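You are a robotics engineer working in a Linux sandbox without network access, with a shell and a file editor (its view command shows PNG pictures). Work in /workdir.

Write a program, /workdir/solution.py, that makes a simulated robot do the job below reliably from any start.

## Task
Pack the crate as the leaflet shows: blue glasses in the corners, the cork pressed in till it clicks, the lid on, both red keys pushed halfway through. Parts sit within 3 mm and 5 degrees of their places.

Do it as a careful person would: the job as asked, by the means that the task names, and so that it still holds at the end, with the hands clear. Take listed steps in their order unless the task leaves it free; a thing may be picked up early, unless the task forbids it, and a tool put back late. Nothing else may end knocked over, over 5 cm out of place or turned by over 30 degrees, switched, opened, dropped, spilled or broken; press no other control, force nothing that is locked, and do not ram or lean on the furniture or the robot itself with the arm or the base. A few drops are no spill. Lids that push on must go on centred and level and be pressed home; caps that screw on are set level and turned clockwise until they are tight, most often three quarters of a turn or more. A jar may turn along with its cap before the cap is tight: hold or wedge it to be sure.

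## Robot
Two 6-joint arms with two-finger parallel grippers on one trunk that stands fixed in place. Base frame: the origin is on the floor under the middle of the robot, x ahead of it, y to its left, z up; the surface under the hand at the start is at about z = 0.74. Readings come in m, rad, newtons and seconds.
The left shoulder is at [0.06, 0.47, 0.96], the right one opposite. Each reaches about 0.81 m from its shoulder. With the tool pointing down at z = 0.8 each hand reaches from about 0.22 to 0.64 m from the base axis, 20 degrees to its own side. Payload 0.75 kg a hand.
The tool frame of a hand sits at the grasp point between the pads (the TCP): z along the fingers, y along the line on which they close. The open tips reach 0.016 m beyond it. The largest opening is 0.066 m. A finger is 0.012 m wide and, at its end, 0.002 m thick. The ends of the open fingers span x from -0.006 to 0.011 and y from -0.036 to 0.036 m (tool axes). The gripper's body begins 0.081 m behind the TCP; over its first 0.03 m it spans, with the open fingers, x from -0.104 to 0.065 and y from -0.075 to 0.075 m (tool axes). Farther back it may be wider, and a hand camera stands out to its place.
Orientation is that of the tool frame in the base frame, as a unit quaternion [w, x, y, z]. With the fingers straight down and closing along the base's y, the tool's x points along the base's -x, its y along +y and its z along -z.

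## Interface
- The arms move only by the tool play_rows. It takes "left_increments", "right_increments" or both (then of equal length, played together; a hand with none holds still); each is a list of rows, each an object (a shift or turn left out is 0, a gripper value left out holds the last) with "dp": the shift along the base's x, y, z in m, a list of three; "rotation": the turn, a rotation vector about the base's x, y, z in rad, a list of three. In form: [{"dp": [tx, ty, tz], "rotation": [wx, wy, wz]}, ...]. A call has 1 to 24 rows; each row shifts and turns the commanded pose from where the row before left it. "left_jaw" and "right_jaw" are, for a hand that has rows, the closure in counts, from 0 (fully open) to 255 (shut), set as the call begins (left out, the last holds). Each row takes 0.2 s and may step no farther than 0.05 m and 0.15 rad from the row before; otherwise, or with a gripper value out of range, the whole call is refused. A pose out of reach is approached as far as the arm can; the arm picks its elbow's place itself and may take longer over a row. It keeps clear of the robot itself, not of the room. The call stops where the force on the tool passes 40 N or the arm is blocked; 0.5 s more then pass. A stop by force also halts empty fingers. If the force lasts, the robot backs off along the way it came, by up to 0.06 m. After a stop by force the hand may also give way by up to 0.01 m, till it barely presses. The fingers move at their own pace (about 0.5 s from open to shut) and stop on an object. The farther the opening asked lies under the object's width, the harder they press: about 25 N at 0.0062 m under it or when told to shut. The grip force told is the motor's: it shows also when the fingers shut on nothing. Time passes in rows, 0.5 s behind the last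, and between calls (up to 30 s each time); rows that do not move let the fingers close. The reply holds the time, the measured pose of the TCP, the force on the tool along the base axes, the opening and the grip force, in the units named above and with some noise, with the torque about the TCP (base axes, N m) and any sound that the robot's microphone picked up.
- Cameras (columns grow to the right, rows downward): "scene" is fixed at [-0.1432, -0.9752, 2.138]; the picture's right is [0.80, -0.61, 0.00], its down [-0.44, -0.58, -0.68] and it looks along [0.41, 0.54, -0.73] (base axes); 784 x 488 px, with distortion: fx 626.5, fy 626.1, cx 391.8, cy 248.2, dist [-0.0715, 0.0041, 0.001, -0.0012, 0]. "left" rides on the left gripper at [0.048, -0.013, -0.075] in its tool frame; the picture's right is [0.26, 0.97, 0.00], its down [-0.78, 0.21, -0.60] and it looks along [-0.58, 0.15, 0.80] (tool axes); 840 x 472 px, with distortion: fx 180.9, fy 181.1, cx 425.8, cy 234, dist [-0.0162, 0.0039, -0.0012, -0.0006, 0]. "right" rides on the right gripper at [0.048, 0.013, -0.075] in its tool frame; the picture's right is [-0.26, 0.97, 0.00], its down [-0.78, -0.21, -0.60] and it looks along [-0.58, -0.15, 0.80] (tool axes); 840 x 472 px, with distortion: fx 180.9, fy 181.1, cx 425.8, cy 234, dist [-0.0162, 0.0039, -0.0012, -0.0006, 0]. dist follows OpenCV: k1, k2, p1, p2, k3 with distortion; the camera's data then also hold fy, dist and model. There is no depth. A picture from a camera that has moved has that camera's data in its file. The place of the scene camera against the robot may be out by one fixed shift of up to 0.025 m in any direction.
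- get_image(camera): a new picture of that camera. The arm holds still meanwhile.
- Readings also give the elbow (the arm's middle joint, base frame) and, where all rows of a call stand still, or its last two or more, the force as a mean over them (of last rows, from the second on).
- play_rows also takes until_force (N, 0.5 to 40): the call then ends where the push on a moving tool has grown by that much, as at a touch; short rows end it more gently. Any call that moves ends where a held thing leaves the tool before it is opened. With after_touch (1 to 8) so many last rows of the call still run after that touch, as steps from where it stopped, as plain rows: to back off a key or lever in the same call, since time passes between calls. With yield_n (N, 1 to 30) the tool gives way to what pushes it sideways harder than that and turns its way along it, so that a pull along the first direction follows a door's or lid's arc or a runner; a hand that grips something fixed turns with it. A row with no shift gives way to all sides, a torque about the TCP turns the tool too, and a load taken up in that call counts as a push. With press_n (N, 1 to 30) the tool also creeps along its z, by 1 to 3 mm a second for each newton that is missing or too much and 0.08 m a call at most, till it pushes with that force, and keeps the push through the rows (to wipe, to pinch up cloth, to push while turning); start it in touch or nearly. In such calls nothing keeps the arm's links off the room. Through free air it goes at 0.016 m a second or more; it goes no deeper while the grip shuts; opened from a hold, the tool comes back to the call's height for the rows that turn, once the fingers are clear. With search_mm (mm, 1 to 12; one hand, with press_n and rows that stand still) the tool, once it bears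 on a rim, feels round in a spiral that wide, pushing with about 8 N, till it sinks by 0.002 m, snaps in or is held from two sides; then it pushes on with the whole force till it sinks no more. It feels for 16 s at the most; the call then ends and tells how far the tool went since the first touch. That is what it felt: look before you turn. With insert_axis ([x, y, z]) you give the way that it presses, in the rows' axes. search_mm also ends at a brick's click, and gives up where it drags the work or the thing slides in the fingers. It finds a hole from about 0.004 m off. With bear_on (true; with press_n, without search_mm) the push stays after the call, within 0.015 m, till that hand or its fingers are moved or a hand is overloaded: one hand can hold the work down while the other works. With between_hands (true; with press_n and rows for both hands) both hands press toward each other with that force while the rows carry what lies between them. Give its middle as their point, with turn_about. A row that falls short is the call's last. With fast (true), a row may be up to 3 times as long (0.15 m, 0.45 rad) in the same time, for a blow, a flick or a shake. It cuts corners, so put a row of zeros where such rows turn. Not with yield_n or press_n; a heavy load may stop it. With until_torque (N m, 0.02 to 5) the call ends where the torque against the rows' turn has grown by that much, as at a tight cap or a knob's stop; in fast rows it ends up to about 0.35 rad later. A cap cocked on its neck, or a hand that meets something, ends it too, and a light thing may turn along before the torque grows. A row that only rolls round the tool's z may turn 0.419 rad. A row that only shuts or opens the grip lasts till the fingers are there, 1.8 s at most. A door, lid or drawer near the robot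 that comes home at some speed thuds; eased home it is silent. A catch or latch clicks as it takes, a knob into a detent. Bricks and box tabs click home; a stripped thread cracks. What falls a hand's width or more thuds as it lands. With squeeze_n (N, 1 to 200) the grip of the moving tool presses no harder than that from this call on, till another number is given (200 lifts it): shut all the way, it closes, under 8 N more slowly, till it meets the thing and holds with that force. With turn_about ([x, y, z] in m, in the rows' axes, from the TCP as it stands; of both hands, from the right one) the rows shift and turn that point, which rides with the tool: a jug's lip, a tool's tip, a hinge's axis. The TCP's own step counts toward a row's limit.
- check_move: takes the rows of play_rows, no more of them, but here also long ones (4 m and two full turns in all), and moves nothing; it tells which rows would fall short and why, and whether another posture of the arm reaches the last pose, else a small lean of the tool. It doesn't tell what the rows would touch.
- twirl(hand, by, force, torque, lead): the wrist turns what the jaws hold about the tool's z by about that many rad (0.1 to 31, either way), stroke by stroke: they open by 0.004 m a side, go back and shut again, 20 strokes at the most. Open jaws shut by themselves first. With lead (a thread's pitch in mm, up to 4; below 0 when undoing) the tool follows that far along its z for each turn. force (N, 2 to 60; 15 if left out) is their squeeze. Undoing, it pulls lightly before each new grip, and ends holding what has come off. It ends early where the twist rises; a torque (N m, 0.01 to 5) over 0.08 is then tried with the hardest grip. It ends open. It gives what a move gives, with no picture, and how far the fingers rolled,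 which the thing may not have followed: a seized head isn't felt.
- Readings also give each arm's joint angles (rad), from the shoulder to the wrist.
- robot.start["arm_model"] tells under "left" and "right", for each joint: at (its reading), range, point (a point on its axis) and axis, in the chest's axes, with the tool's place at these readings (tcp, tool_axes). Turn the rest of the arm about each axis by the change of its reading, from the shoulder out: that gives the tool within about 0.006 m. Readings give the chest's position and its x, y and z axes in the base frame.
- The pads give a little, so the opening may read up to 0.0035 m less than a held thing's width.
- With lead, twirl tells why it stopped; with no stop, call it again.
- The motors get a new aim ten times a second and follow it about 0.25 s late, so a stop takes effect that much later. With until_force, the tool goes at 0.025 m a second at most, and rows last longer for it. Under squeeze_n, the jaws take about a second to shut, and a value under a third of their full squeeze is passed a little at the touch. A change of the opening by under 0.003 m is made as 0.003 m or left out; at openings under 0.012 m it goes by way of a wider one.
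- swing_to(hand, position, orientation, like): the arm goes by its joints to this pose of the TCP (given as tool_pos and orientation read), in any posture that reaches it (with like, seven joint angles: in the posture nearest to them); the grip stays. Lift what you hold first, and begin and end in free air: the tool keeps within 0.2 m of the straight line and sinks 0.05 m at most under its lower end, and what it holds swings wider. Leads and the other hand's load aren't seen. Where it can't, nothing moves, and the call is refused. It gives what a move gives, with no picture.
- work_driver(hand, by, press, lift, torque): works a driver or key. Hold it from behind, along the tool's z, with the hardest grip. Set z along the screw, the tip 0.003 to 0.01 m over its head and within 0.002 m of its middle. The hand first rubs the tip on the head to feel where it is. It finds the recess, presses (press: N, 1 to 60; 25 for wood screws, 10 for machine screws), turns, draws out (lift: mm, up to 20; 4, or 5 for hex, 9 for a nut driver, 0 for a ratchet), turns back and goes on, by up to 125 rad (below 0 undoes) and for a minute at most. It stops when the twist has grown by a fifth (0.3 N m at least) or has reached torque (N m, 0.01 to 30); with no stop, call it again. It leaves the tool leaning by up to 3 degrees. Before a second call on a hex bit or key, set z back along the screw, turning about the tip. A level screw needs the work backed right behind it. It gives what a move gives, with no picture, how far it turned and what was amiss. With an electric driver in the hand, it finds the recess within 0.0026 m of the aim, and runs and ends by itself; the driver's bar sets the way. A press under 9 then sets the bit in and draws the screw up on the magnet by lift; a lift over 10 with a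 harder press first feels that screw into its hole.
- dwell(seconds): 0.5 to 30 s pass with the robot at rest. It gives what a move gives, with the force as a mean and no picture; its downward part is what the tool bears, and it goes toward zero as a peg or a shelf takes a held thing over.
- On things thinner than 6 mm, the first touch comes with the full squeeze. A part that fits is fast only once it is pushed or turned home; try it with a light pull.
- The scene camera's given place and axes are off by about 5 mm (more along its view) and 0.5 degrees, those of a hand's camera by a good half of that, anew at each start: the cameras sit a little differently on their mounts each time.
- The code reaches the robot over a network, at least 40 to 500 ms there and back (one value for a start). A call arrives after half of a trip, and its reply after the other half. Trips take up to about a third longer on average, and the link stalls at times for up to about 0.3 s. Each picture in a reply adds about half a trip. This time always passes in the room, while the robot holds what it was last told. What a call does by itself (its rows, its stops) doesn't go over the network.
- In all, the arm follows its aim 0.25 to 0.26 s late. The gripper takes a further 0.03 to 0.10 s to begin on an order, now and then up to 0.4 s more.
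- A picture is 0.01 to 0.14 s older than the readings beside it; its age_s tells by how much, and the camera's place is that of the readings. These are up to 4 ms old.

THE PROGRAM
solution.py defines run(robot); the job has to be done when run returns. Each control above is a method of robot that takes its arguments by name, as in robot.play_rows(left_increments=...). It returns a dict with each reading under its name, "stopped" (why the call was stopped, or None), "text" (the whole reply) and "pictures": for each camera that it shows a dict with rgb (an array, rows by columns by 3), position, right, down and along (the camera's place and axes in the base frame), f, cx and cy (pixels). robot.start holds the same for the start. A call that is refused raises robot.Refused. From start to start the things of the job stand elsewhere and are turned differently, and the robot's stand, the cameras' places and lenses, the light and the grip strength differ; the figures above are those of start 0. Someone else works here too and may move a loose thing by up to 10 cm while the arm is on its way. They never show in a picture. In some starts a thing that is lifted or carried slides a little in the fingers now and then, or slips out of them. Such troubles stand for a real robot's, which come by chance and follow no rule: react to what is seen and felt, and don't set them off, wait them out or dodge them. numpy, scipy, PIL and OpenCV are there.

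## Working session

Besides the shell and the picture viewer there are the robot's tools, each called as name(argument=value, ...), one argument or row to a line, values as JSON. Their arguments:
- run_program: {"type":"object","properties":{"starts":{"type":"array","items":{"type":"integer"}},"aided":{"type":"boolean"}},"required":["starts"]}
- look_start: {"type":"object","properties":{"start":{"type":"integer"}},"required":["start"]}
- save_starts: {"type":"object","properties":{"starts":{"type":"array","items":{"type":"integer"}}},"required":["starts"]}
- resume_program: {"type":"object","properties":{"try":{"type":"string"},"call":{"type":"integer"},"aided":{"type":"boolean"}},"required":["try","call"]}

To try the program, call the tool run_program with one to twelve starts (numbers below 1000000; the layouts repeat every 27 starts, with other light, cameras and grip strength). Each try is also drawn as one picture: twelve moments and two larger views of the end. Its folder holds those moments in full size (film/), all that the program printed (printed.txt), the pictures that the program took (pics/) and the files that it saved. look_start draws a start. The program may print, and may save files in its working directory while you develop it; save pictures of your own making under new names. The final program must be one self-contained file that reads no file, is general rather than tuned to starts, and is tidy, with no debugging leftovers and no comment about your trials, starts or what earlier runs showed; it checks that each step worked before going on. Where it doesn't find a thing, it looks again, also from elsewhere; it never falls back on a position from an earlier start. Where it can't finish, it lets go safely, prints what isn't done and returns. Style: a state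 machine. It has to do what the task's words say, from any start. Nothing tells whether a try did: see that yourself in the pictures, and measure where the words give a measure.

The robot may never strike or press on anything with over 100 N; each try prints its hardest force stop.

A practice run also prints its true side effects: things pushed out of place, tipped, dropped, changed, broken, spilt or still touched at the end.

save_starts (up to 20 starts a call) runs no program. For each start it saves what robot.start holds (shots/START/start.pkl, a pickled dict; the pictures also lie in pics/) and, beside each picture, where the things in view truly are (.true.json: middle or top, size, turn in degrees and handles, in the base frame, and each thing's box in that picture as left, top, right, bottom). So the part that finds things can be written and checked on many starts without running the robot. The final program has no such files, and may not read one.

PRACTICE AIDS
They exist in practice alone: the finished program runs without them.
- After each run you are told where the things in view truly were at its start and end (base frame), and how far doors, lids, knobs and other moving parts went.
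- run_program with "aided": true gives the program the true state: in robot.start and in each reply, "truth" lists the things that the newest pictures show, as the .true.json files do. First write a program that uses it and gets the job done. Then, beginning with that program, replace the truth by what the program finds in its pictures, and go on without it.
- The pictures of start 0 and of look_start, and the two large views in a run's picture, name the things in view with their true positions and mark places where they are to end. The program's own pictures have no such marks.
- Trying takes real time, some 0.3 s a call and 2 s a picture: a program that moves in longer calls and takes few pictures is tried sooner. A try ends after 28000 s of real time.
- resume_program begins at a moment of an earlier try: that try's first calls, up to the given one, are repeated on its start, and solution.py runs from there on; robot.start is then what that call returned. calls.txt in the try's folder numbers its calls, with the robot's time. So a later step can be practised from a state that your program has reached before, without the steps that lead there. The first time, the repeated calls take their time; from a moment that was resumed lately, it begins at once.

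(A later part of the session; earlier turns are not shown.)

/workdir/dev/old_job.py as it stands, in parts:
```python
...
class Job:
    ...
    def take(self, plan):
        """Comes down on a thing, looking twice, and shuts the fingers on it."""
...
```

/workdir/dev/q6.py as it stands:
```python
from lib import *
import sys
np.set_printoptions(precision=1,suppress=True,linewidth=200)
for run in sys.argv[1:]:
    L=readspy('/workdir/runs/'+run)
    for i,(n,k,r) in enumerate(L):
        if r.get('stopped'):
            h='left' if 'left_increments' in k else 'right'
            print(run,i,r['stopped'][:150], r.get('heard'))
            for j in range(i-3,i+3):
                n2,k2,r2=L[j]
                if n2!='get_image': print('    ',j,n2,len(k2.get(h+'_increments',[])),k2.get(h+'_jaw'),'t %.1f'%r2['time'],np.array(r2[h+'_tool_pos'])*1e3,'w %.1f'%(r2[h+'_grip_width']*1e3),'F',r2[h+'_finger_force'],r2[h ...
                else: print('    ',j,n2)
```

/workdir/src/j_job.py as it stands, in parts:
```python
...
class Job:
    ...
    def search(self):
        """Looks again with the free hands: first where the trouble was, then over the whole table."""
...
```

```bash
cd /workdir/dev && python q6.py 017_start42 017_start43 017_start46 017_start51 017_start49 017_start52 016_start0 016_start10 016_start17 016_start9 2>&1 | cut -c1-260
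```

```text
017_start43 425 stopped in row 4 (right hand): the held thing left the tool; the commanded pose is now the measured one None
     422 play_rows 3 None t 1068.6 [475.4 -80.8 817.1] w 56.2 F 0.1 [-1.2, -2.2, -0.5] None dz 
     423 play_rows 4 255 t 1070.8 [475.4 -80.9 817. ] w 40.6 F 32.8 [-3.1, -2.8, 1.2] None dz 
     424 play_rows 7 None t 1073.3 [474.8 -80.2 841.7] w 40.6 F 32.9 [-0.3, 0.2, -3.2] None dz 
     425 play_rows 7 None t 1075.4 [474.7 -81.3 906.2] w 0.0 F 24.5 [-0.1, -0.6, -2.1] None dz [ 17.1  34.5  52.   69.7  87.4 105.1 105.1]
     426 play_rows 4 70 t 1077.7 [474.8 -81.  907.1] w 47.6 F 0.0 [-0.7, 0.5, -0.5] None dz 
     427 play_rows 0 None t 1080.0 [474.8 -81.  907.1] w 47.6 F 0.0 [-0.6, 0.2, 0.3] None dz 
017_start43 537 stopped in row 10 (right hand): the force on the tool passed its limit at 42 N (the readings are from after the stop); the commanded pose is now the m None
     534 play_rows 8 None t 1347.2 [307.5 -58.6 949.5] w 38.2 F 32.3 [-1.3, -2.7, -2.4] None dz 
     535 get_image
     536 play_rows 5 None t 1350.7 [306.9 -57.3 901. ] w 38.2 F 33.1 [-0.1, 1.0, 1.2] None dz 
     537 play_rows 10 None t 1353.8 [321.6 -50.1 881.9] w 38.2 F 31.2 [0.7, -0.6, 2.3] None dz [ -7.4 -15.  -22.6 -30.3 -38.1 -45.9 -53.8 -61.6 -69.5 -69.5]
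     538 play_rows 7 None t 1356.3 [320.4 -53.1 946. ] w 38.2 F 31.9 [0.2, -0.1, -3.0] None dz 
     539 play_rows 0 None t 1358.6 [320.4 -52.5 947.3] w 38.2 F 31.0 [-0.9, 0.3, -2.7] None dz 
017_start43 592 stopped in row 7 (right hand): the held thing left the tool; the commanded pose is now the measured one None
     589 play_rows 3 None t 1487.2 [ 338.5 -208.2  812.4] w 55.8 F 0.1 [-0.8, -0.2, 1.9] None dz 
     590 play_rows 3 None t 1489.0 [ 337.5 -208.9  810. ] w 55.8 F 0.0 [0.0, -0.2, 1.5] None dz 
     591 play_rows 4 255 t 1491.2 [ 337.5 -209.2  809.8] w 40.2 F 32.8 [0.3, 1.3, 7.5] None dz 
     592 play_rows 7 None t 1493.8 [ 338.6 -210.1  833.7] w 30.0 F 0.1 [0.3, 0.7, -2.4] None dz [13.5 13.5 20.5 27.8 33.9 40.1 40.1]
     593 play_rows 4 70 t 1496.6 [ 338.9 -210.1  834.2] w 48.0 F 0.1 [1.3, 0.1, 0.0] None dz 
     594 play_rows 6 None t 1499.1 [ 338.6 -211.   883.5] w 48.0 F 0.1 [-0.1, -1.4, -2.0] None dz 
017_start43 726 stopped in row 11 (right hand): the held thing left the tool; the commanded pose is now the measured one None
     723 play_rows 3 None t 1799.3 [241.9 -62.9 819.4] w 56.2 F 0.0 [0.5, 0.2, 0.4] None dz 
     724 play_rows 3 None t 1801.3 [242.4 -62.8 817.9] w 56.2 F 0.1 [1.2, 0.9, 1.0] None dz 
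     725 play_rows 4 255 t 1803.5 [243.  -62.9 817.6] w 39.4 F 33.0 [1.1, 1.2, 5.8] None dz 
     726 play_rows 11 None t 1807.2 [245.  -63.9 862.4] w 0.0 F 24.2 [-0.3, 1.0, -1.0] None dz [17.5 17.5 24.4 31.5 37.  42.5 48.  53.5 59.  64.4 64.4]
     727 play_rows 4 70 t 1809.4 [244.9 -63.9 862.6] w 48.0 F 0.1 [-1.1, -0.4, -1.3] None dz 
     728 play_rows 5 None t 1811.7 [244.8 -64.8 883.7] w 48.0 F 0.1 [0.0, -0.2, -2.6] None dz 
017_start46 178 stopped in row 17 (left hand): the held thing left the tool; the commanded pose is now the measured one thud
     175 play_rows 7 None t 467.9 [597.3 310.7 819.9] w 1.8 F 26.1 [4.1, -0.6, -1.5] None dz 
     176 play_rows 7 None t 470.2 [599.8 312.3 923.8] w 1.8 F 26.1 [0.8, 0.7, -1.8] None dz 
     177 swing_to 0 None t 471.2 [599.9 313.  923.8] w 1.8 F 26.2 [0.2, -0.5, -1.0] None dz 
     178 play_rows 24 None t 475.9 [468.2 110.1 955.5] w 0.0 F 20.2 [-1.6, 2.1, -0.7] thud dz [12.7 12.7 15.5 17.2 19.1 21.3 23.8 26.5 29.5 32.6 35.7 38.6 41.2 43.2 43.  40.  39.6 38.3 36.2 33.6 30.7 27.6 24.5 18.2]
     179 play_rows 0 None t 478.0 [468.3 110.  955.7] w 0.0 F 20.0 [-1.8, 1.0, -0.6] None dz 
     180 play_rows 17 None t 482.8 [377.2 454.5 977.1] w 0.0 F 20.2 [3.5, -0.9, 0.1] None dz 
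017_start51 399 stopped in row 7 (right hand): the held thing left the tool; the commanded pose is now the measured one thud
     396 play_rows 3 None t 945.3 [ 595.8 -188.4  814.8] w 55.8 F 0.0 [0.3, 0.0, 0.6] None dz 
     397 play_rows 4 255 t 947.9 [ 595.8 -188.3  814.3] w 40.3 F 33.5 [-0.5, 0.1, 4.5] None dz 
     398 play_rows 7 None t 950.3 [ 595.5 -188.8  836.9] w 40.3 F 32.8 [-1.0, -0.2, -2.5] None dz 
     399 play_rows 7 None t 952.6 [ 594.3 -186.6  946.2] w 30.4 F 0.0 [1.6, 1.2, -1.1] thud dz [ 16.5  34.   51.9  70.   88.2 106.4 106.4]
     400 play_rows 4 70 t 954.8 [ 594.  -187.2  946.4] w 48.1 F 0.1 [-0.3, 0.5, 0.3] None dz 
     401 play_rows 0 None t 956.7 [ 594.  -187.1  946.5] w 48.1 F 0.1 [0.0, 0.7, -0.3] None dz 
017_start51 418 stopped in row 7 (right hand): the held thing left the tool; the commanded pose is now the measured one None
     415 play_rows 3 None t 984.0 [ 593.5 -255.3  812.9] w 56.0 F 0.2 [-0.7, -0.4, 1.0] None dz 
     416 play_rows 4 255 t 985.9 [ 593.8 -255.4  812.8] w 40.1 F 32.6 [-0.4, -0.3, 6.8] None dz 
     417 play_rows 7 None t 988.2 [ 593.5 -253.8  836.9] w 40.1 F 32.8 [1.7, 0.7, -2.5] None dz 
     418 play_rows 7 None t 990.4 [ 593.6 -252.8  944.5] w 0.0 F 24.0 [0.4, 0.1, -1.7] None dz [ 17.2  34.9  52.9  70.9  88.8 106.7 106.7]
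     419 play_rows 4 70 t 992.4 [ 593.6 -252.4  944.7] w 47.9 F 0.2 [-1.0, -0.1, 0.3] None dz 
     420 play_rows 0 None t 994.1 [ 593.7 -252.4  944.9] w 47.9 F 0.1 [-1.6, -1.4, 1.0] None dz 
016_start17 75 stopped in row 5 (right hand): the arm was blocked; the commanded pose is now the measured one None
     72 play_rows 3 None t 153.0 [ 725.9 -244.3  780. ] w 46.1 F 0.0 [-2.0, -1.4, 0.3] None dz 
     73 play_rows 4 255 t 154.6 [ 726.2 -245.1  780. ] w 19.5 F 28.7 [-4.9, -1.2, 1.8] None dz 
     74 play_rows 7 None t 156.6 [ 722.1 -246.8  793.9] w 19.5 F 29.1 [7.5, 3.3, -4.6] None dz 
     75 play_rows 8 None t 158.2 [ 705.3 -253.6  790.3] w 19.5 F 29.1 [4.2, 2.2, -1.0] None dz [ 12.9  30.3  48.8  72.9  90.4 108.  125.8 125.8]
     76 play_rows 11 None t 161.0 [ 692.6 -258.4  924.9] w 19.5 F 28.9 [0.2, -0.1, -3.9] None dz 
     77 play_rows 0 None t 162.6 [ 692.7 -258.3  926.4] w 19.5 F 29.1 [-0.2, 0.8, -3.1] None dz 
016_start9 433 stopped in row 7 (right hand): the held thing left the tool; the commanded pose is now the measured one None
     430 play_rows 3 None t 850.8 [ 542.  -316.2  817.1] w 55.4 F 0.0 [0.6, 0.3, 1.1] None dz 
     431 play_rows 3 None t 852.3 [ 541.3 -316.5  813.4] w 55.4 F 0.0 [-0.7, 0.7, 0.3] None dz 
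     432 play_rows 4 255 t 854.2 [ 541.4 -316.6  813.1] w 40.3 F 22.9 [-1.4, -0.4, 2.0] None dz 
     433 play_rows 7 None t 856.8 [ 542.2 -317.3  839.9] w 0.0 F 17.1 [0.2, 0.3, -2.2] None dz [23.7 23.7 31.  37.9 43.7 49.7 49.7]
     434 play_rows 4 70 t 858.7 [ 542.5 -317.7  840.4] w 47.5 F 0.0 [1.8, -1.0, 1.1] None dz 
     435 play_rows 6 None t 860.8 [ 540.9 -317.4  882.4] w 47.5 F 0.1 [-0.1, -0.1, -1.1] None dz 
```

View /workdir/runs/017_start51/film.png

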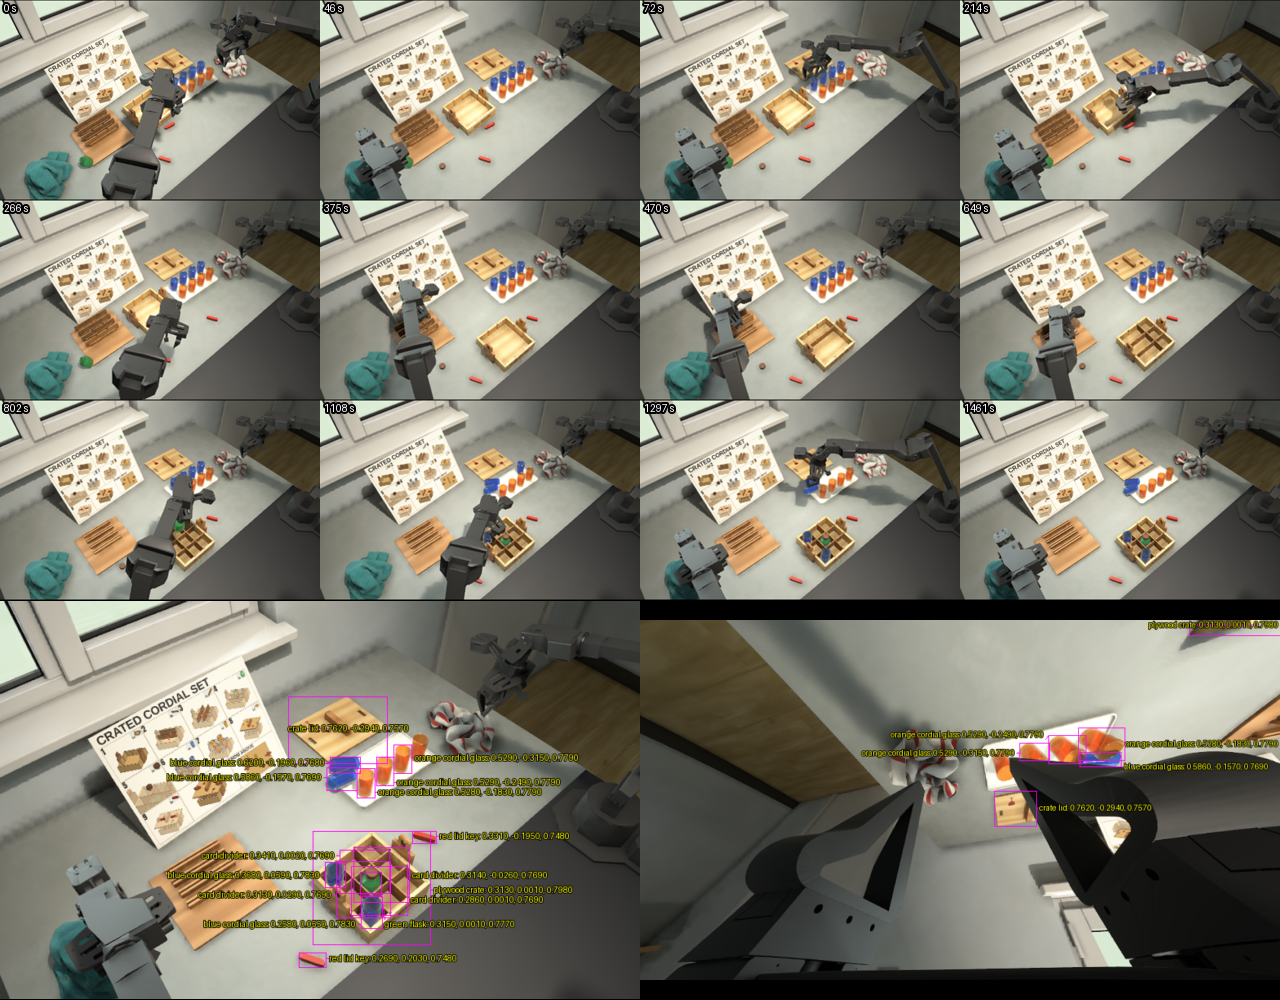

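```bash
cd /workdir && awk '$1>=440 && $1<=800' runs/017_start43/log.txt | grep -v "track\|compare" | cut -c1-190 | head -90
```

```text
 440 116 1116 found orange glass 0.61 0.93 [478.8 -71.3 778.1] 1
 440 116 1116 take orange glass right 1.9 [478.8 -71.3 778.1] lean 19 stretch 0.532 to [307.7 46.5 746.4]
 448 118 1137   shut [-0.5 0.5 1.3 -0.5 0.1 0.6] opening 40.6
 452 118 1151   watcher False [391.2 448.8 980.9] [0.2 -0.0 -1.0]
 459 120 1165   seated [-0.2 0.7 0.7 -0.5 0.3 0.0] [-1.7 -4.1 -0.1] 40.6
 462 121 1170   check orange glass True [-1.1 -1.0 -0.6 -0.6 -0.3 -0.0]
 462 121 1170   TRUE orange cordial glass [-1.1 53.0 43.0] yaw -50.0 tilt 0 crate [5.9 -2.1 -0.4]
 462 121 1170 take orange glass right 0.0 [478.8 -147.9 777.9] lean 10 stretch 0.507 to [361.9 -3.6 747.5]
 473 123 1195   shut [0.0 0.8 -0.3 -0.0 0.3 0.0] opening 40.2
 477 123 1207   watcher False [391.2 448.8 980.9] [0.2 -0.0 -1.0]
 484 125 1222   seated [1.4 1.3 0.5 -0.3 1.0 0.1] [-2.6 -3.5 -0.1] 40.6
 487 126 1226   check orange glass True [0.5 0.5 -0.8 -0.4 0.3 -0.0]
 487 126 1226   TRUE orange cordial glass [55.0 0.0 43.0] yaw -87.0 tilt 0 crate [5.8 -1.7 -0.3]
 487 126 1226 take orange glass right 3.1 [479.2 -214.9 777.3] lean 19 stretch 0.477 to [307.5 -58.7 747.5]
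 497 128 1248   shut [0.7 -1.0 0.1 0.3 -0.2 0.0] opening 40.6
 501 128 1262   watcher False [391.2 448.8 980.9] [0.2 -0.0 -1.0]
 508 130 1276   seated [0.2 -1.8 0.5 -0.2 -0.0 0.1] [-0.3 -1.4 3.0] 40.6
 511 131 1281   check orange glass True [1.8 -2.3 0.2 0.2 0.5 -0.0]
 511 131 1281   TRUE orange cordial glass [2.0 -58.0 43.0] yaw 30.0 tilt 0 crate [7.9 -0.4 -0.3]
 511 131 1281 take orange glass left 8.5 [311.4 -59.6 782.7] lean 20 stretch 0.571 to [309.6 -57.4 747.5]
 518 132 1302 take orange glass right 3.0 [478.6 -280.7 777.2] lean 19 stretch 0.441 to [309.6 -57.4 747.5]
 530 134 1333   shut [-0.4 -0.2 0.1 0.1 -0.1 0.1] opening 38.6
 534 134 1347   watcher False [391.4 448.4 980.3] [0.2 -0.0 -1.0]
 537 135 1354 trouble: the right arm was stopped: stopped in row 10 (right hand): the force on the tool passed its limit at 42 N (the readings are from after the stop); the commanded pose is
 551 137 1401   down [0.1 -0.7 -0.3 -0.4 0.6 -0.4] 37.8 [-0.4 0.5 0.0]
 554 138 1406   TRUE orange cordial glass [303.0 -62.0 783.0] -53.0 0
 554 138 1406 take orange glass right 11.3 [309.4 -61.9 781.6] lean 29 stretch 0.513 to [308.7 -57.5 747.5]
 566 140 1435   shut [-0.6 0.6 0.8 0.4 0.4 0.1] opening 39.8
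 571 140 1451   watcher False [391.6 448.0 978.5] [0.2 -0.0 -1.0]
 578 142 1464   seated [1.1 0.0 0.5 1.5 -0.4 0.2] [-0.8 -0.4 0.1] 39.8
 581 143 1469   check orange glass True [-0.2 -3.1 -0.9 0.5 0.5 -0.0]
 581 143 1469   TRUE orange cordial glass [-0.0 -60.0 43.0] yaw -9.0 tilt 0 crate [5.3 -0.5 -0.3]
 581 143 1469 take orange glass right 4.9 [338.2 -212.6 773.8] lean 1 stretch 0.388 to [306.9 -57.5 747.5]
 591 145 1491   shut [-0.7 -0.2 0.8 -0.1 -0.4 0.2] opening 40.2
 592 145 1494 trouble: the right arm was stopped: stopped in row 7 (right hand): the held thing left the tool; the commanded pose is now the measured one
 615 153 1551 found orange glass 0.54 0.92 [337.6 -210.0 774.4] 1
 615 153 1551 found key 0.77 0.99 [334.1 253.4 746.3] 1
 615 153 1551 take orange glass right 11.6 [308.6 -61.2 782.3] lean 29 stretch 0.509 to [308.1 -57.2 747.1]
 625 155 1578   shut [-0.4 0.4 0.8 0.4 0.4 -0.5] opening 40.6
 630 155 1593   watcher False [393.9 448.4 981.9] [0.2 -0.0 -1.0]
 646 157 1623   seated [1.2 1.6 1.1 -2.2 -0.6 0.1] [-0.5 1.3 10.0] 40.6
 649 158 1628   check orange glass True [-0.3 1.0 1.1 1.1 0.6 -0.0]
 649 158 1628   TRUE orange cordial glass [-0.9 -50.0 43.0] yaw -54.0 tilt 0 crate [5.0 -0.6 -0.4]
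 649 158 1628 take orange glass right 0.1 [337.6 -210.0 774.4] lean 1 stretch 0.391 to [251.0 -3.2 747.5]
 661 160 1657   shut [-0.9 -0.4 0.9 0.2 -0.5 0.2] opening 38.2
 664 160 1666   watcher False [393.9 448.4 981.9] [0.2 -0.0 -1.0]
 673 162 1684   seated [1.1 1.0 0.3 -0.1 0.1 -0.0] [-1.7 -2.5 4.7] 38.2
 676 163 1689   check orange glass True [0.3 -0.3 -0.2 -0.2 0.6 -0.0]
 676 163 1689   TRUE card divider [-28.0 -0.5 29.0] yaw 0.0 tilt 0 crate [5.6 -0.8 -0.3]
 682 165 1707   check blue glass True [-0.2 -1.7 -1.1 -0.8 1.6 -0.0]
 682 165 1707   check blue glass True [0.4 -0.6 -0.3 -0.5 0.3 0.0]
 682 165 1707   check blue glass True [-0.3 0.7 1.3 -0.9 -1.1 -0.0]
 682 165 1707   check blue glass True [-2.9 -1.7 -0.8 0.7 0.0 0.0]
 682 165 1707   check orange glass True [0.6 0.5 -1.2 0.1 1.5 0.0]
 682 165 1707   check orange glass True [-1.2 5.2 1.1 -1.1 0.9 -0.0]
 682 165 1707   check corked flask True [-0.5 0.9 1.7 -0.2 -0.1 -0.0]
 682 165 1707   check orange glass True [-1.4 -1.8 -0.5 -1.5 0.5 -0.0]
 682 165 1707   check orange glass True [-0.4 -0.3 -0.3 0.0 1.6 -0.0]
 682 165 1707 take orange glass left 5.3 [306.9 -52.2 783.6] lean 20 stretch 0.516 to [308.2 -57.4 747.5]
 693 167 1733   shut [-0.1 -1.0 -0.4 0.2 -0.4 -0.1] opening 39.8
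 698 167 1744   watcher False [390.7 -450.5 982.0] [0.2 -0.0 -1.0]
 700 168 1748   short left 9 True [308.6 -58.9 904.2]
 701 168 1751   short left 9 True [308.7 -59.4 835.0]
 709 169 1765   seated [0.3 -0.8 0.6 -0.6 -0.2 -0.3] [0.4 0.1 2.8] 39.8
 712 170 1770   check orange glass True [0.5 -0.9 0.1 0.3 0.7 0.0]
 712 170 1770   TRUE orange cordial glass [0.0 -56.0 43.0] yaw -55.0 tilt 0 crate [7.0 0.1 -0.5]
 712 170 1770 take blue glass right 0.6 [250.6 -59.2 781.7] lean 11 stretch 0.445 to [253.5 -57.4 747.5]
 725 172 1804   shut [-0.1 0.1 0.7 0.3 0.0 -0.1] opening 39.4
 726 172 1807 trouble: the right arm was stopped: stopped in row 11 (right hand): the held thing left the tool; the commanded pose is now the measured one
 742 176 1852 found blue glass 0.6 0.64 [248.9 -62.1 782.3] 1
 742 176 1852 take blue glass right 0.5 [248.9 -62.1 782.3] lean 11 stretch 0.442 to [253.6 -57.8 746.8]
 753 178 1878   shut [0.4 0.1 0.6 -0.4 0.3 0.2] opening 39.4
 757 178 1890   watcher False [388.2 449.1 978.3] [0.2 -0.0 -1.0]
 765 180 1906   seated [1.2 -0.7 -0.2 0.7 0.3 -0.2] [0.9 0.9 0.8] 39.4
 768 181 1910   check blue glass True [0.3 -1.4 -0.7 -0.3 0.7 -0.0]
 768 181 1910   TRUE blue cordial glass [-55.0 -55.0 43.0] yaw -5.0 tilt 0 crate [5.9 1.4 -0.3]
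 775 183 1931   check blue glass True [-0.4 -1.8 -1.3 -0.8 2.0 -0.0]
 775 183 1931   check blue glass True [0.4 -1.1 -0.8 -1.1 0.3 0.0]
 775 183 1931   check blue glass True [-0.4 0.6 0.8 -0.7 -0.7 -0.0]
 775 183 1931   check orange glass True [0.7 0.4 -1.9 0.2 1.6 0.0]
 775 183 1931   check orange glass True [0.5 -0.5 -0.4 0.9 0.2 -0.0]
 775 183 1931   check corked flask True [-0.5 0.7 1.4 -0.1 -0.1 -0.0]
 775 183 1931   check orange glass True [-1.5 -2.0 -0.6 -1.7 0.6 -0.0]
 775 183 1931   check orange glass True [-0.2 -0.6 -0.5 -0.3 1.3 -0.0]
 775 183 1931   check blue glass True [0.4 -0.7 -0.8 1.0 0.3 0.0]
 775 183 1931 take lid right 5.2 [726.2 -184.0 755.7] lean 44 stretch 0.588 to [307.6 -2.4 821.0]
 779 184 1948 take lid right 5.7 [727.7 -184.1 755.7] lean 48 stretch 0.58 to [307.6 -2.4 821.0]
 789 186 1969   shut [-0.4 -0.8 -0.5 0.1 -0.0 0.3] opening 19.5
 790 186 1972   short right 13 True [717.6 -184.6 785.7]
 793 186 1985   watcher True [463.8 207.4 889.3] [0.3 -0.6 -0.8]
```

```bash
cd /workdir && awk '$1>=385' runs/017_start51/log.txt | grep -v "track\|compare" | cut -c1-190 | head -50; awk '$1>=150' runs/017_start46/log.txt | grep -v "track\|compare" | cut -c1-190 | head -30; cat dev/pics.py dev/ed.py dev/spy.py
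```

```text
 385  97  919   check corked flask True [1.6 0.0 1.4 -0.7 0.8 -0.0]
 385  97  919   TRUE green flask [2.0 -0.0 37.0] yaw -74.0 tilt 0 crate [1.4 -3.7 -0.7]
 385  97  919 take blue glass right 0.4 [593.1 -188.5 778.8] lean 20 stretch 0.547 to [369.1 52.6 747.5]
 397  99  948   shut [0.7 0.6 0.3 0.0 0.0 0.2] opening 40.3
 399  99  953 trouble: the right arm was stopped: stopped in row 7 (right hand): the held thing left the tool; the commanded pose is now the measured one
 407 101  966 take blue glass right 0.4 [592.5 -254.2 779.5] lean 21 stretch 0.54 to [367.9 54.6 748.3]
 416 103  986   shut [0.4 0.8 0.1 -0.3 0.1 0.1] opening 40.1
 418 103  990 trouble: the right arm was stopped: stopped in row 7 (right hand): the held thing left the tool; the commanded pose is now the measured one
 440 111 1040 found key 0.73 0.99 [330.1 -199.2 746.3] 2
 440 111 1040 take blue glass right 0.4 [592.3 -320.3 778.4] lean 20 stretch 0.512 to [368.0 53.0 747.2]
 449 113 1063   shut [0.5 -0.0 0.2 0.0 0.0 0.1] opening 40.1
 454 113 1076   watcher False [389.6 450.6 980.3] [0.2 0.0 -1.0]
 461 115 1087   seated [-0.0 0.5 0.3 -0.2 -0.4 0.2] [-0.2 -1.4 -0.5] 40.1
 464 116 1092   check blue glass True [-1.5 1.6 -0.1 -1.0 -0.3 -0.0]
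 464 116 1092   TRUE blue cordial glass [54.0 57.1 43.0] yaw -61.0 tilt 0 crate [-0.3 -2.6 -0.6]
 464 116 1092 take blue glass left 0.0 [365.8 55.3 782.4] lean 1 stretch 0.515 to [367.3 53.8 747.5]
 475 118 1116   shut [0.1 0.2 1.1 0.1 -0.1 0.4] opening 40.0
 479 118 1125   watcher False [390.7 -450.7 982.2] [0.2 0.0 -1.0]
 486 120 1137   seated [-0.2 0.8 -0.0 -0.2 0.7 0.2] [0.1 0.9 1.0] 40.0
 489 121 1141   check blue glass True [0.5 1.3 -1.4 0.3 -0.2 -0.0]
 489 121 1141   TRUE blue cordial glass [56.0 57.0 43.0] yaw -62.0 tilt 0 crate [0.8 -3.6 -0.7]
 489 121 1141 take blue glass right 0.0 [590.8 -386.6 777.4] lean 9 stretch 0.514 to [258.5 52.1 747.5]
 500 123 1164   shut [-1.4 -0.0 -1.0 -0.2 -0.4 -0.2] opening 40.3
 503 123 1175   watcher False [390.0 450.4 980.9] [0.2 0.0 -1.0]
 513 125 1191   seated [-0.1 -1.2 0.0 -0.2 0.2 -0.0] [-0.9 -2.4 -0.2] 40.3
 516 126 1196   check blue glass True [0.0 -1.0 -0.4 -0.3 0.5 0.0]
 516 126 1196   TRUE blue cordial glass [-54.0 55.0 43.0] yaw 14.0 tilt 0 crate [1.3 -3.9 -0.6]
 516 126 1196 trouble: no blue glass is in sight
 539 134 1247 trouble: no blue glass is in sight
 559 142 1297 trouble: no blue glass is in sight
 579 150 1348 trouble: no blue glass is in sight
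 599 158 1398 trouble: no blue glass is in sight
 621 166 1452 trouble: no blue glass is in sight
 622 166 1461 not done: the blue glass is not in its place
 622 166 1461 not done: the blue glass is not in its place
 622 166 1461 not done: the orange glass is not in its place
 622 166 1461 not done: the orange glass is not in its place
 622 166 1461 not done: the orange glass is not in its place
 622 166 1461 not done: the orange glass is not in its place
 622 166 1461 not done: the lid is not in its place
 622 166 1461 not done: the key is not in its place
 622 166 1461 not done: the key is not in its place
 622 166 1461 END cpu 174.628177616
 153  43  428   brink [-0.4 -0.1 -0.6 0.5 -0.2 0.2] [-0.5 1.6 1.0]
 158  45  432   probe [-0.1 0.5 0.6 0.6 -0.3 -0.0] [-1.3 2.9 0.6]
 159  45  436   seated [0.6 -0.9 0.2 -0.1 0.2 -0.2] [0.5 -2.5 3.8] 1.8
 163  47  440   check divider with its slots up True [0.4 -0.1 -0.2 0.1 0.2 -0.1]
 163  47  440   TRUE card divider [-27.0 -0.5 29.0] yaw 0.0 tilt 0 crate [2.2 -3.8 -0.2]
 163  47  440 take divider with its slots down left 6.2 [599.1 303.2 768.2] lean 30 stretch 0.539 to [312.6 -29.2 747.5]
 174  49  466   shut [-0.3 1.1 1.1 -0.2 0.0 0.2] opening 1.8
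 178  49  476 trouble: the left arm was stopped: stopped in row 17 (left hand): the held thing left the tool; the commanded pose is now the measured one
 184  51  494 refind crate [32.3 26.1 28.2 25.0 27.4] [624.0 -169.6 736.5]
 188  51  516   watcher True [401.9 -111.4 892.5] [-0.4 0.5 -0.8]
 190  53  516 trouble: the divider with its slots down does not show in the fingers
 200  56  544   short right 10 True [525.9 -85.7 941.5]
 201  57  544 found blue glass 0.59 0.72 [547.0 -330.5 775.5] 2
 201  57  544 found orange glass 0.61 0.94 [478.8 -201.4 777.1] 0
 201  57  544 found orange glass 0.59 0.98 [481.2 -268.2 776.9] 1
 201  57  544 found orange glass 0.52 0.97 [483.1 -334.3 777.5] 1
 201  57  544 found key 0.74 0.99 [329.8 -201.0 745.1] 4
 205  57  565   short right 10 True [403.0 -110.0 898.1]
 205  57  565   watcher True [403.0 -110.0 898.1] [-0.4 0.5 -0.8]
 207  59  565 trouble: the divider with its slots down does not show in the fingers
 211  59  581   short right 10 True [592.0 -396.9 949.8]
 222  63  613   watcher True [402.2 -112.6 891.8] [-0.4 0.5 -0.8]
 224  65  613 trouble: the divider with its slots down does not show in the fingers
 235  67  653   watcher True [401.5 -114.6 890.2] [-0.4 0.5 -0.8]
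 237  69  653 trouble: the divider with its slots down does not show in the fingers
 251  73  700   watcher True [400.8 -113.4 889.2] [-0.4 0.5 -0.8]
 253  75  700 trouble: the divider with its slots down does not show in the fingers
 256  75  715 not done: the divider with its slots down is not in its place
 256  75  715 not done: the divider with its slots down is not in its place
 256  75  715 not done: the flask is not in its place
"""python pics.py run cols crop(x0,y0,x1,y1) scale n...  (n = picture count as in the log)"""
from lib import *
import sys
def picpath(d,n): return [p for p in sorted(glob.glob(d+'/pics/*.png'),key=lambda p:int(os.path.basename(p).split('_')[0])) if not os.path.basename(p).startswith('000')][n-1]
if __name__=='__main__':
    d=glob.glob('/workdir/runs/'+sys.argv[1])[-1]; c=eval(sys.argv[3]); ns=list(map(int,sys.argv[5:]))
    grid('a',[zoom(loadview(picpath(d,n)).colour.clip(0,1)*255,*c,float(sys.argv[4]),.75,0) for n in ns],int(sys.argv[2]),[str(n) for n in ns])
def edit(p,*pairs):
    p='/workdir/src/'+p; s=open(p).read()
    for a,b in zip(pairs[::2],pairs[1::2]):
        if isinstance(a,tuple):
            i=s.index(a[0]); a=s[i:s.index(a[1],i) if a[1] else None]
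        assert s.count(a)==1,(p,s.count(a),a)
        s=s.replace(a,b)
    open(p,'w').write(s)
import pickle,numpy as np
class Spy:
    """wraps robot, logs every call to spy.pkl (without pictures)"""
    def __init__(s,robot):
        s.r=robot; s.start=robot.start; s.Refused=robot.Refused; s.f=open('spy.pkl','wb'); s.last=robot.start; s.n=0; s.pics=0; s.truth=None
        s.put('start',{},robot.start)
    def put(s,name,k,r):
        pickle.dump((name,k,{a:b for a,b in r.items() if a!='pictures'}),s.f); s.f.flush()
    def note(s,tag,**k): s.put('note',{'tag':tag},k)
    def __getattr__(s,name):
        f=getattr(s.r,name)
        def call(**k):
            r=f(**k); s.n+=1; s.pics+=name=='get_image'; s.put(name,k,r)
            if name!='get_image': s.last=r
            elif r.get('truth'): s.truth=r['truth']
            return r
        return call
def readspy(d):
    out=[]
    with open(d+'/spy.pkl','rb') as f:
        while True:
            try: out.append(pickle.load(f))
            except Exception: return out
```

```bash
cd /workdir/dev && cat > g1.py <<'EOF'
import re,glob,sys,numpy as np
np.set_printoptions(precision=1,suppress=True,linewidth=200)
rows=[]
for pat in sys.argv[1:]:
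  for f in sorted(glob.glob(f'/workdir/runs/{pat}/log.txt')):
    L=open(f).read().split('\n'); take=None
    for i,l in enumerate(L):
        if ' take ' in l: take=l
        if 'seated' in l: seated=np.array(re.search(r'\[(.*?)\]',l).group(1).split(),float)
        if 'TRUE' in l and 'cordial' in l and 'check' in L[i-1] and 'glass' in L[i-1]:
            c=np.array(re.search(r'\[(.*?)\]',L[i-1]).group(1).split(),float); t=np.array(re.search(r'\[(.*?)\]',l).group(1).split(),float)
            cell=np.round(t[:2]/55); m=t[:2]-55*cell
            rows.append((*cell,*m,*c[:2])); print(f.split('/')[-2],l[:5],cell,take.split('glass')[1].split()[:2],re.search(r'lean \d+',take).group(0),'seated',seated[:2],'true',m,'seen',c[:2],'err %.1f'%np.hypot(*(m-c[:2])), '***'*int(np.hypot(*m)>2.9))
R=np.array(rows); print(len(R),'true rms',np.sqrt((R[:,2:4]**2).mean(0)),'meas rms',np.sqrt(((R[:,2:4]-R[:,4:6])**2).mean(0)))
EOF
python g1.py '016*' '017*'
```

```text
016_start0  337  [1. 1.] ['right', '0.4'] lean 20 seated [-0.7 -0.6] true [-1.9 -1.1] seen [-1.8 -0.4] err 0.7 
016_start0  361  [-1.  1.] ['right', '0.0'] lean 10 seated [0.4 0.9] true [-1.  1.] seen [-0.7  0.5] err 0.6 
016_start0  385  [ 1. -1.] ['right', '0.0'] lean 1 seated [-0.2 -0.2] true [-3.   0.9] seen [-1.1  0.5] err 1.9 ***
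016_start10  352  [1. 1.] ['right', '0.4'] lean 20 seated [ 0.1 -0.2] true [1. 1.] seen [1.2 0.5] err 0.5 
016_start10  376  [-1.  1.] ['right', '0.0'] lean 10 seated [ 0.1 -0.3] true [0. 0.] seen [ 0.5 -0.1] err 0.5 
016_start10  403  [ 1. -1.] ['right', '0.0'] lean 0 seated [-0.2  0.4] true [-1.  0.] seen [0.  0.2] err 1.0 
016_start10  428  [-1. -1.] ['right', '0.0'] lean 1 seated [-1.4 -0.6] true [0. 0.] seen [-0.2  0.3] err 0.4 
016_start10  451  [0. 1.] ['right', '2.6'] lean 20 seated [ 0.6 -1.4] true [1. 1.] seen [1.6 0.4] err 0.8 
016_start10  475  [1. 0.] ['right', '0.0'] lean 10 seated [-1.3 -1. ] true [0. 0.] seen [ 0.1 -0.4] err 0.4 
016_start10  501  [ 0. -1.] ['right', '2.0'] lean 21 seated [0.7 0.3] true [1. 0.] seen [0.7 0.4] err 0.5 
016_start9  347  [1. 1.] ['right', '0.5'] lean 20 seated [-0.5 -0.4] true [ 1. -1.] seen [ 0.7 -1. ] err 0.3 
016_start9  372  [-1.  1.] ['right', '0.0'] lean 11 seated [0.2 1.1] true [1. 0.] seen [0.9 0. ] err 0.1 
016_start9  396  [ 1. -1.] ['right', '0.0'] lean 1 seated [-0.7  0.3] true [-4.  -0.9] seen [-2.6 -0.5] err 1.5 ***
016_start9  422  [ 1. -1.] ['right', '0.0'] lean 2 seated [ 1.  -0.1] true [0. 0.] seen [ 2.  -0.9] err 2.2 
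017_start42  401  [1. 1.] ['right', '0.4'] lean 20 seated [-0.9  0.1] true [1. 1.] seen [0.5 1.3] err 0.6 
017_start42  426  [-1.  1.] ['right', '0.0'] lean 10 seated [-0.6 -0.1] true [ 0. -1.] seen [ 0.4 -0.6] err 0.6 
017_start42  451  [ 1. -1.] ['right', '0.0'] lean 0 seated [-0.9 -0.2] true [-1.  0.] seen [-0.   0.6] err 1.2 
017_start42  476  [-1. -1.] ['right', '0.0'] lean 1 seated [ 0.1 -0.6] true [ 2. -1.] seen [1.5 0.6] err 1.7 
017_start42  501  [0. 1.] ['right', '2.3'] lean 20 seated [-0.4 -0.9] true [1. 0.] seen [1.6 0.6] err 0.8 
017_start42  533  [ 1. -0.] ['right', '0.0'] lean 10 seated [-2.  -1.8] true [ 0. -2.] seen [-0.4 -1.5] err 0.6 
017_start42  561  [ 0. -1.] ['right', '2.9'] lean 21 seated [1.7 0.6] true [2. 1.] seen [1.5 1.4] err 0.6 
017_start43  332  [1. 1.] ['right', '0.5'] lean 20 seated [ 0.6 -0.3] true [-0.1 -3. ] seen [-0.5 -1.3] err 1.7 ***
017_start43  355  [-1.  1.] ['right', '0.0'] lean 10 seated [ 0.7 -0.1] true [ 0.9 -1. ] seen [ 0.4 -0.4] err 0.8 
017_start43  388  [ 1. -1.] ['right', '0.0'] lean 1 seated [0.7 0.5] true [-2.   0.1] seen [-0.2  0.6] err 1.9 
017_start43  414  [-1. -1.] ['right', '0.0'] lean 1 seated [ 0.5 -0.2] true [ 0. -2.] seen [-0.4 -1.9] err 0.4 
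017_start43  462  [-0.  1.] ['right', '1.9'] lean 19 seated [-0.2  0.7] true [-1.1 -2. ] seen [-1.1 -1. ] err 1.0 
017_start43  487  [1. 0.] ['right', '0.0'] lean 10 seated [1.4 1.3] true [0. 0.] seen [0.5 0.5] err 0.7 
017_start43  511  [ 0. -1.] ['right', '3.1'] lean 19 seated [ 0.2 -1.8] true [ 2. -3.] seen [ 1.8 -2.3] err 0.7 ***
017_start43  581  [-0. -1.] ['right', '11.3'] lean 29 seated [1.1 0. ] true [ 0. -5.] seen [-0.2 -3.1] err 1.9 ***
017_start43  649  [-0. -1.] ['right', '11.6'] lean 29 seated [1.2 1.6] true [-0.9  5. ] seen [-0.3  1. ] err 4.0 ***
017_start43  712  [ 0. -1.] ['left', '5.3'] lean 20 seated [ 0.3 -0.8] true [ 0. -1.] seen [ 0.5 -0.9] err 0.5 
017_start43  768  [-1. -1.] ['right', '0.5'] lean 11 seated [ 1.2 -0.7] true [0. 0.] seen [ 0.3 -1.4] err 1.4 
017_start49  345  [1. 1.] ['right', '0.4'] lean 19 seated [-0.  -0.8] true [2. 1.] seen [1.2 1.2] err 0.8 
017_start49  370  [-1.  1.] ['right', '0.0'] lean 10 seated [0.2 0.8] true [1. 1.] seen [0.6 0.8] err 0.4 
017_start49  398  [ 1. -1.] ['right', '0.0'] lean 1 seated [-0.8 -0.4] true [-1.  0.] seen [0.1 0. ] err 1.1 
017_start49  426  [-1. -1.] ['right', '0.0'] lean 0 seated [-0.7 -1.4] true [1.  0.9] seen [1. 1.] err 0.1 
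017_start49  454  [0. 1.] ['right', '2.2'] lean 20 seated [ 0.7 -1.7] true [1. 0.] seen [1.  0.1] err 0.1 
017_start49  478  [ 1. -0.] ['right', '0.0'] lean 9 seated [-1.4 -1. ] true [-2.1 -6.9] seen [-2.3 -6.2] err 0.7 ***
017_start49  505  [1. 0.] ['right', '0.2'] lean 10 seated [-0.5  0.3] true [1. 2.] seen [0.9 1.8] err 0.2 
017_start49  531  [-0. -1.] ['right', '2.8'] lean 20 seated [-0.8  0.6] true [-2.  0.] seen [-1.6  0.2] err 0.4 
017_start51  464  [1. 1.] ['right', '0.4'] lean 20 seated [-0.   0.5] true [-1.   2.1] seen [-1.5  1.6] err 0.7 
017_start51  489  [1. 1.] ['left', '0.0'] lean 1 seated [-0.2  0.8] true [1. 2.] seen [0.5 1.3] err 0.9 
017_start51  516  [-1.  1.] ['right', '0.0'] lean 9 seated [-0.1 -1.2] true [1. 0.] seen [ 0. -1.] err 1.4 
017_start52  411  [1. 1.] ['right', '0.4'] lean 20 seated [-0.6 -0.5] true [0. 0.] seen [ 0.6 -0.4] err 0.7 
017_start52  437  [-1.  1.] ['right', '0.0'] lean 10 seated [-0.1  1. ] true [0. 0.] seen [0.8 0.4] err 0.9 
017_start52  462  [ 1. -1.] ['right', '0.0'] lean 0 seated [-0.1  0.4] true [0.1 1. ] seen [0.4 1.1] err 0.3 
017_start52  487  [-1. -1.] ['right', '0.0'] lean 0 seated [ 0.6 -0.9] true [ 3.  -1.1] seen [ 2.5 -0.4] err 0.9 ***
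017_start52  514  [-1. -1.] ['left', '0.0'] lean 9 seated [0.  0.4] true [ 0. -1.] seen [ 0.2 -0.1] err 0.9 
017_start52  540  [0. 1.] ['right', '2.6'] lean 20 seated [-0.3 -0.1] true [1. 1.] seen [1.5 1.2] err 0.5 
017_start52  566  [1. 0.] ['right', '0.0'] lean 10 seated [-1.8  0.5] true [0. 1.] seen [0.2 0.2] err 0.8 
017_start52  591  [ 0. -1.] ['right', '2.6'] lean 20 seated [0.6 1.3] true [0.1 2. ] seen [-0.  2.] err 0.1 
51 true rms [1.3 1.8] meas rms [0.7 0.9]
```

```bash
cd /workdir/dev && cp -r ../src ../bak/src_ctx5_start && ls ../runs/017_start51/ck | sort -n | tail -32 | tr '\n' ' '; python pics.py 017_start51 3 220,20,620,300 1.1 100 101 104 105 127 128 129 130 131 132 133 134
```

```text
400_search.pkl 407_choose.pkl 417_carry.pkl 418_recover.pkl 419_search.pkl 440_choose.pkl 450_carry.pkl 463_check.pkl 464_choose.pkl 477_carry.pkl 488_check.pkl 489_choose.pkl 501_carry.pkl 515_check.pkl 516_choose.pkl 516_recover.pkl 517_search.pkl 539_choose.pkl 539_recover.pkl 539_search.pkl 559_choose.pkl 559_recover.pkl 559_search.pkl 579_choose.pkl 579_recover.pkl 579_search.pkl 599_choose.pkl 599_recover.pkl 599_search.pkl 621_choose.pkl 621_finish.pkl 621_recover.pkl 
```

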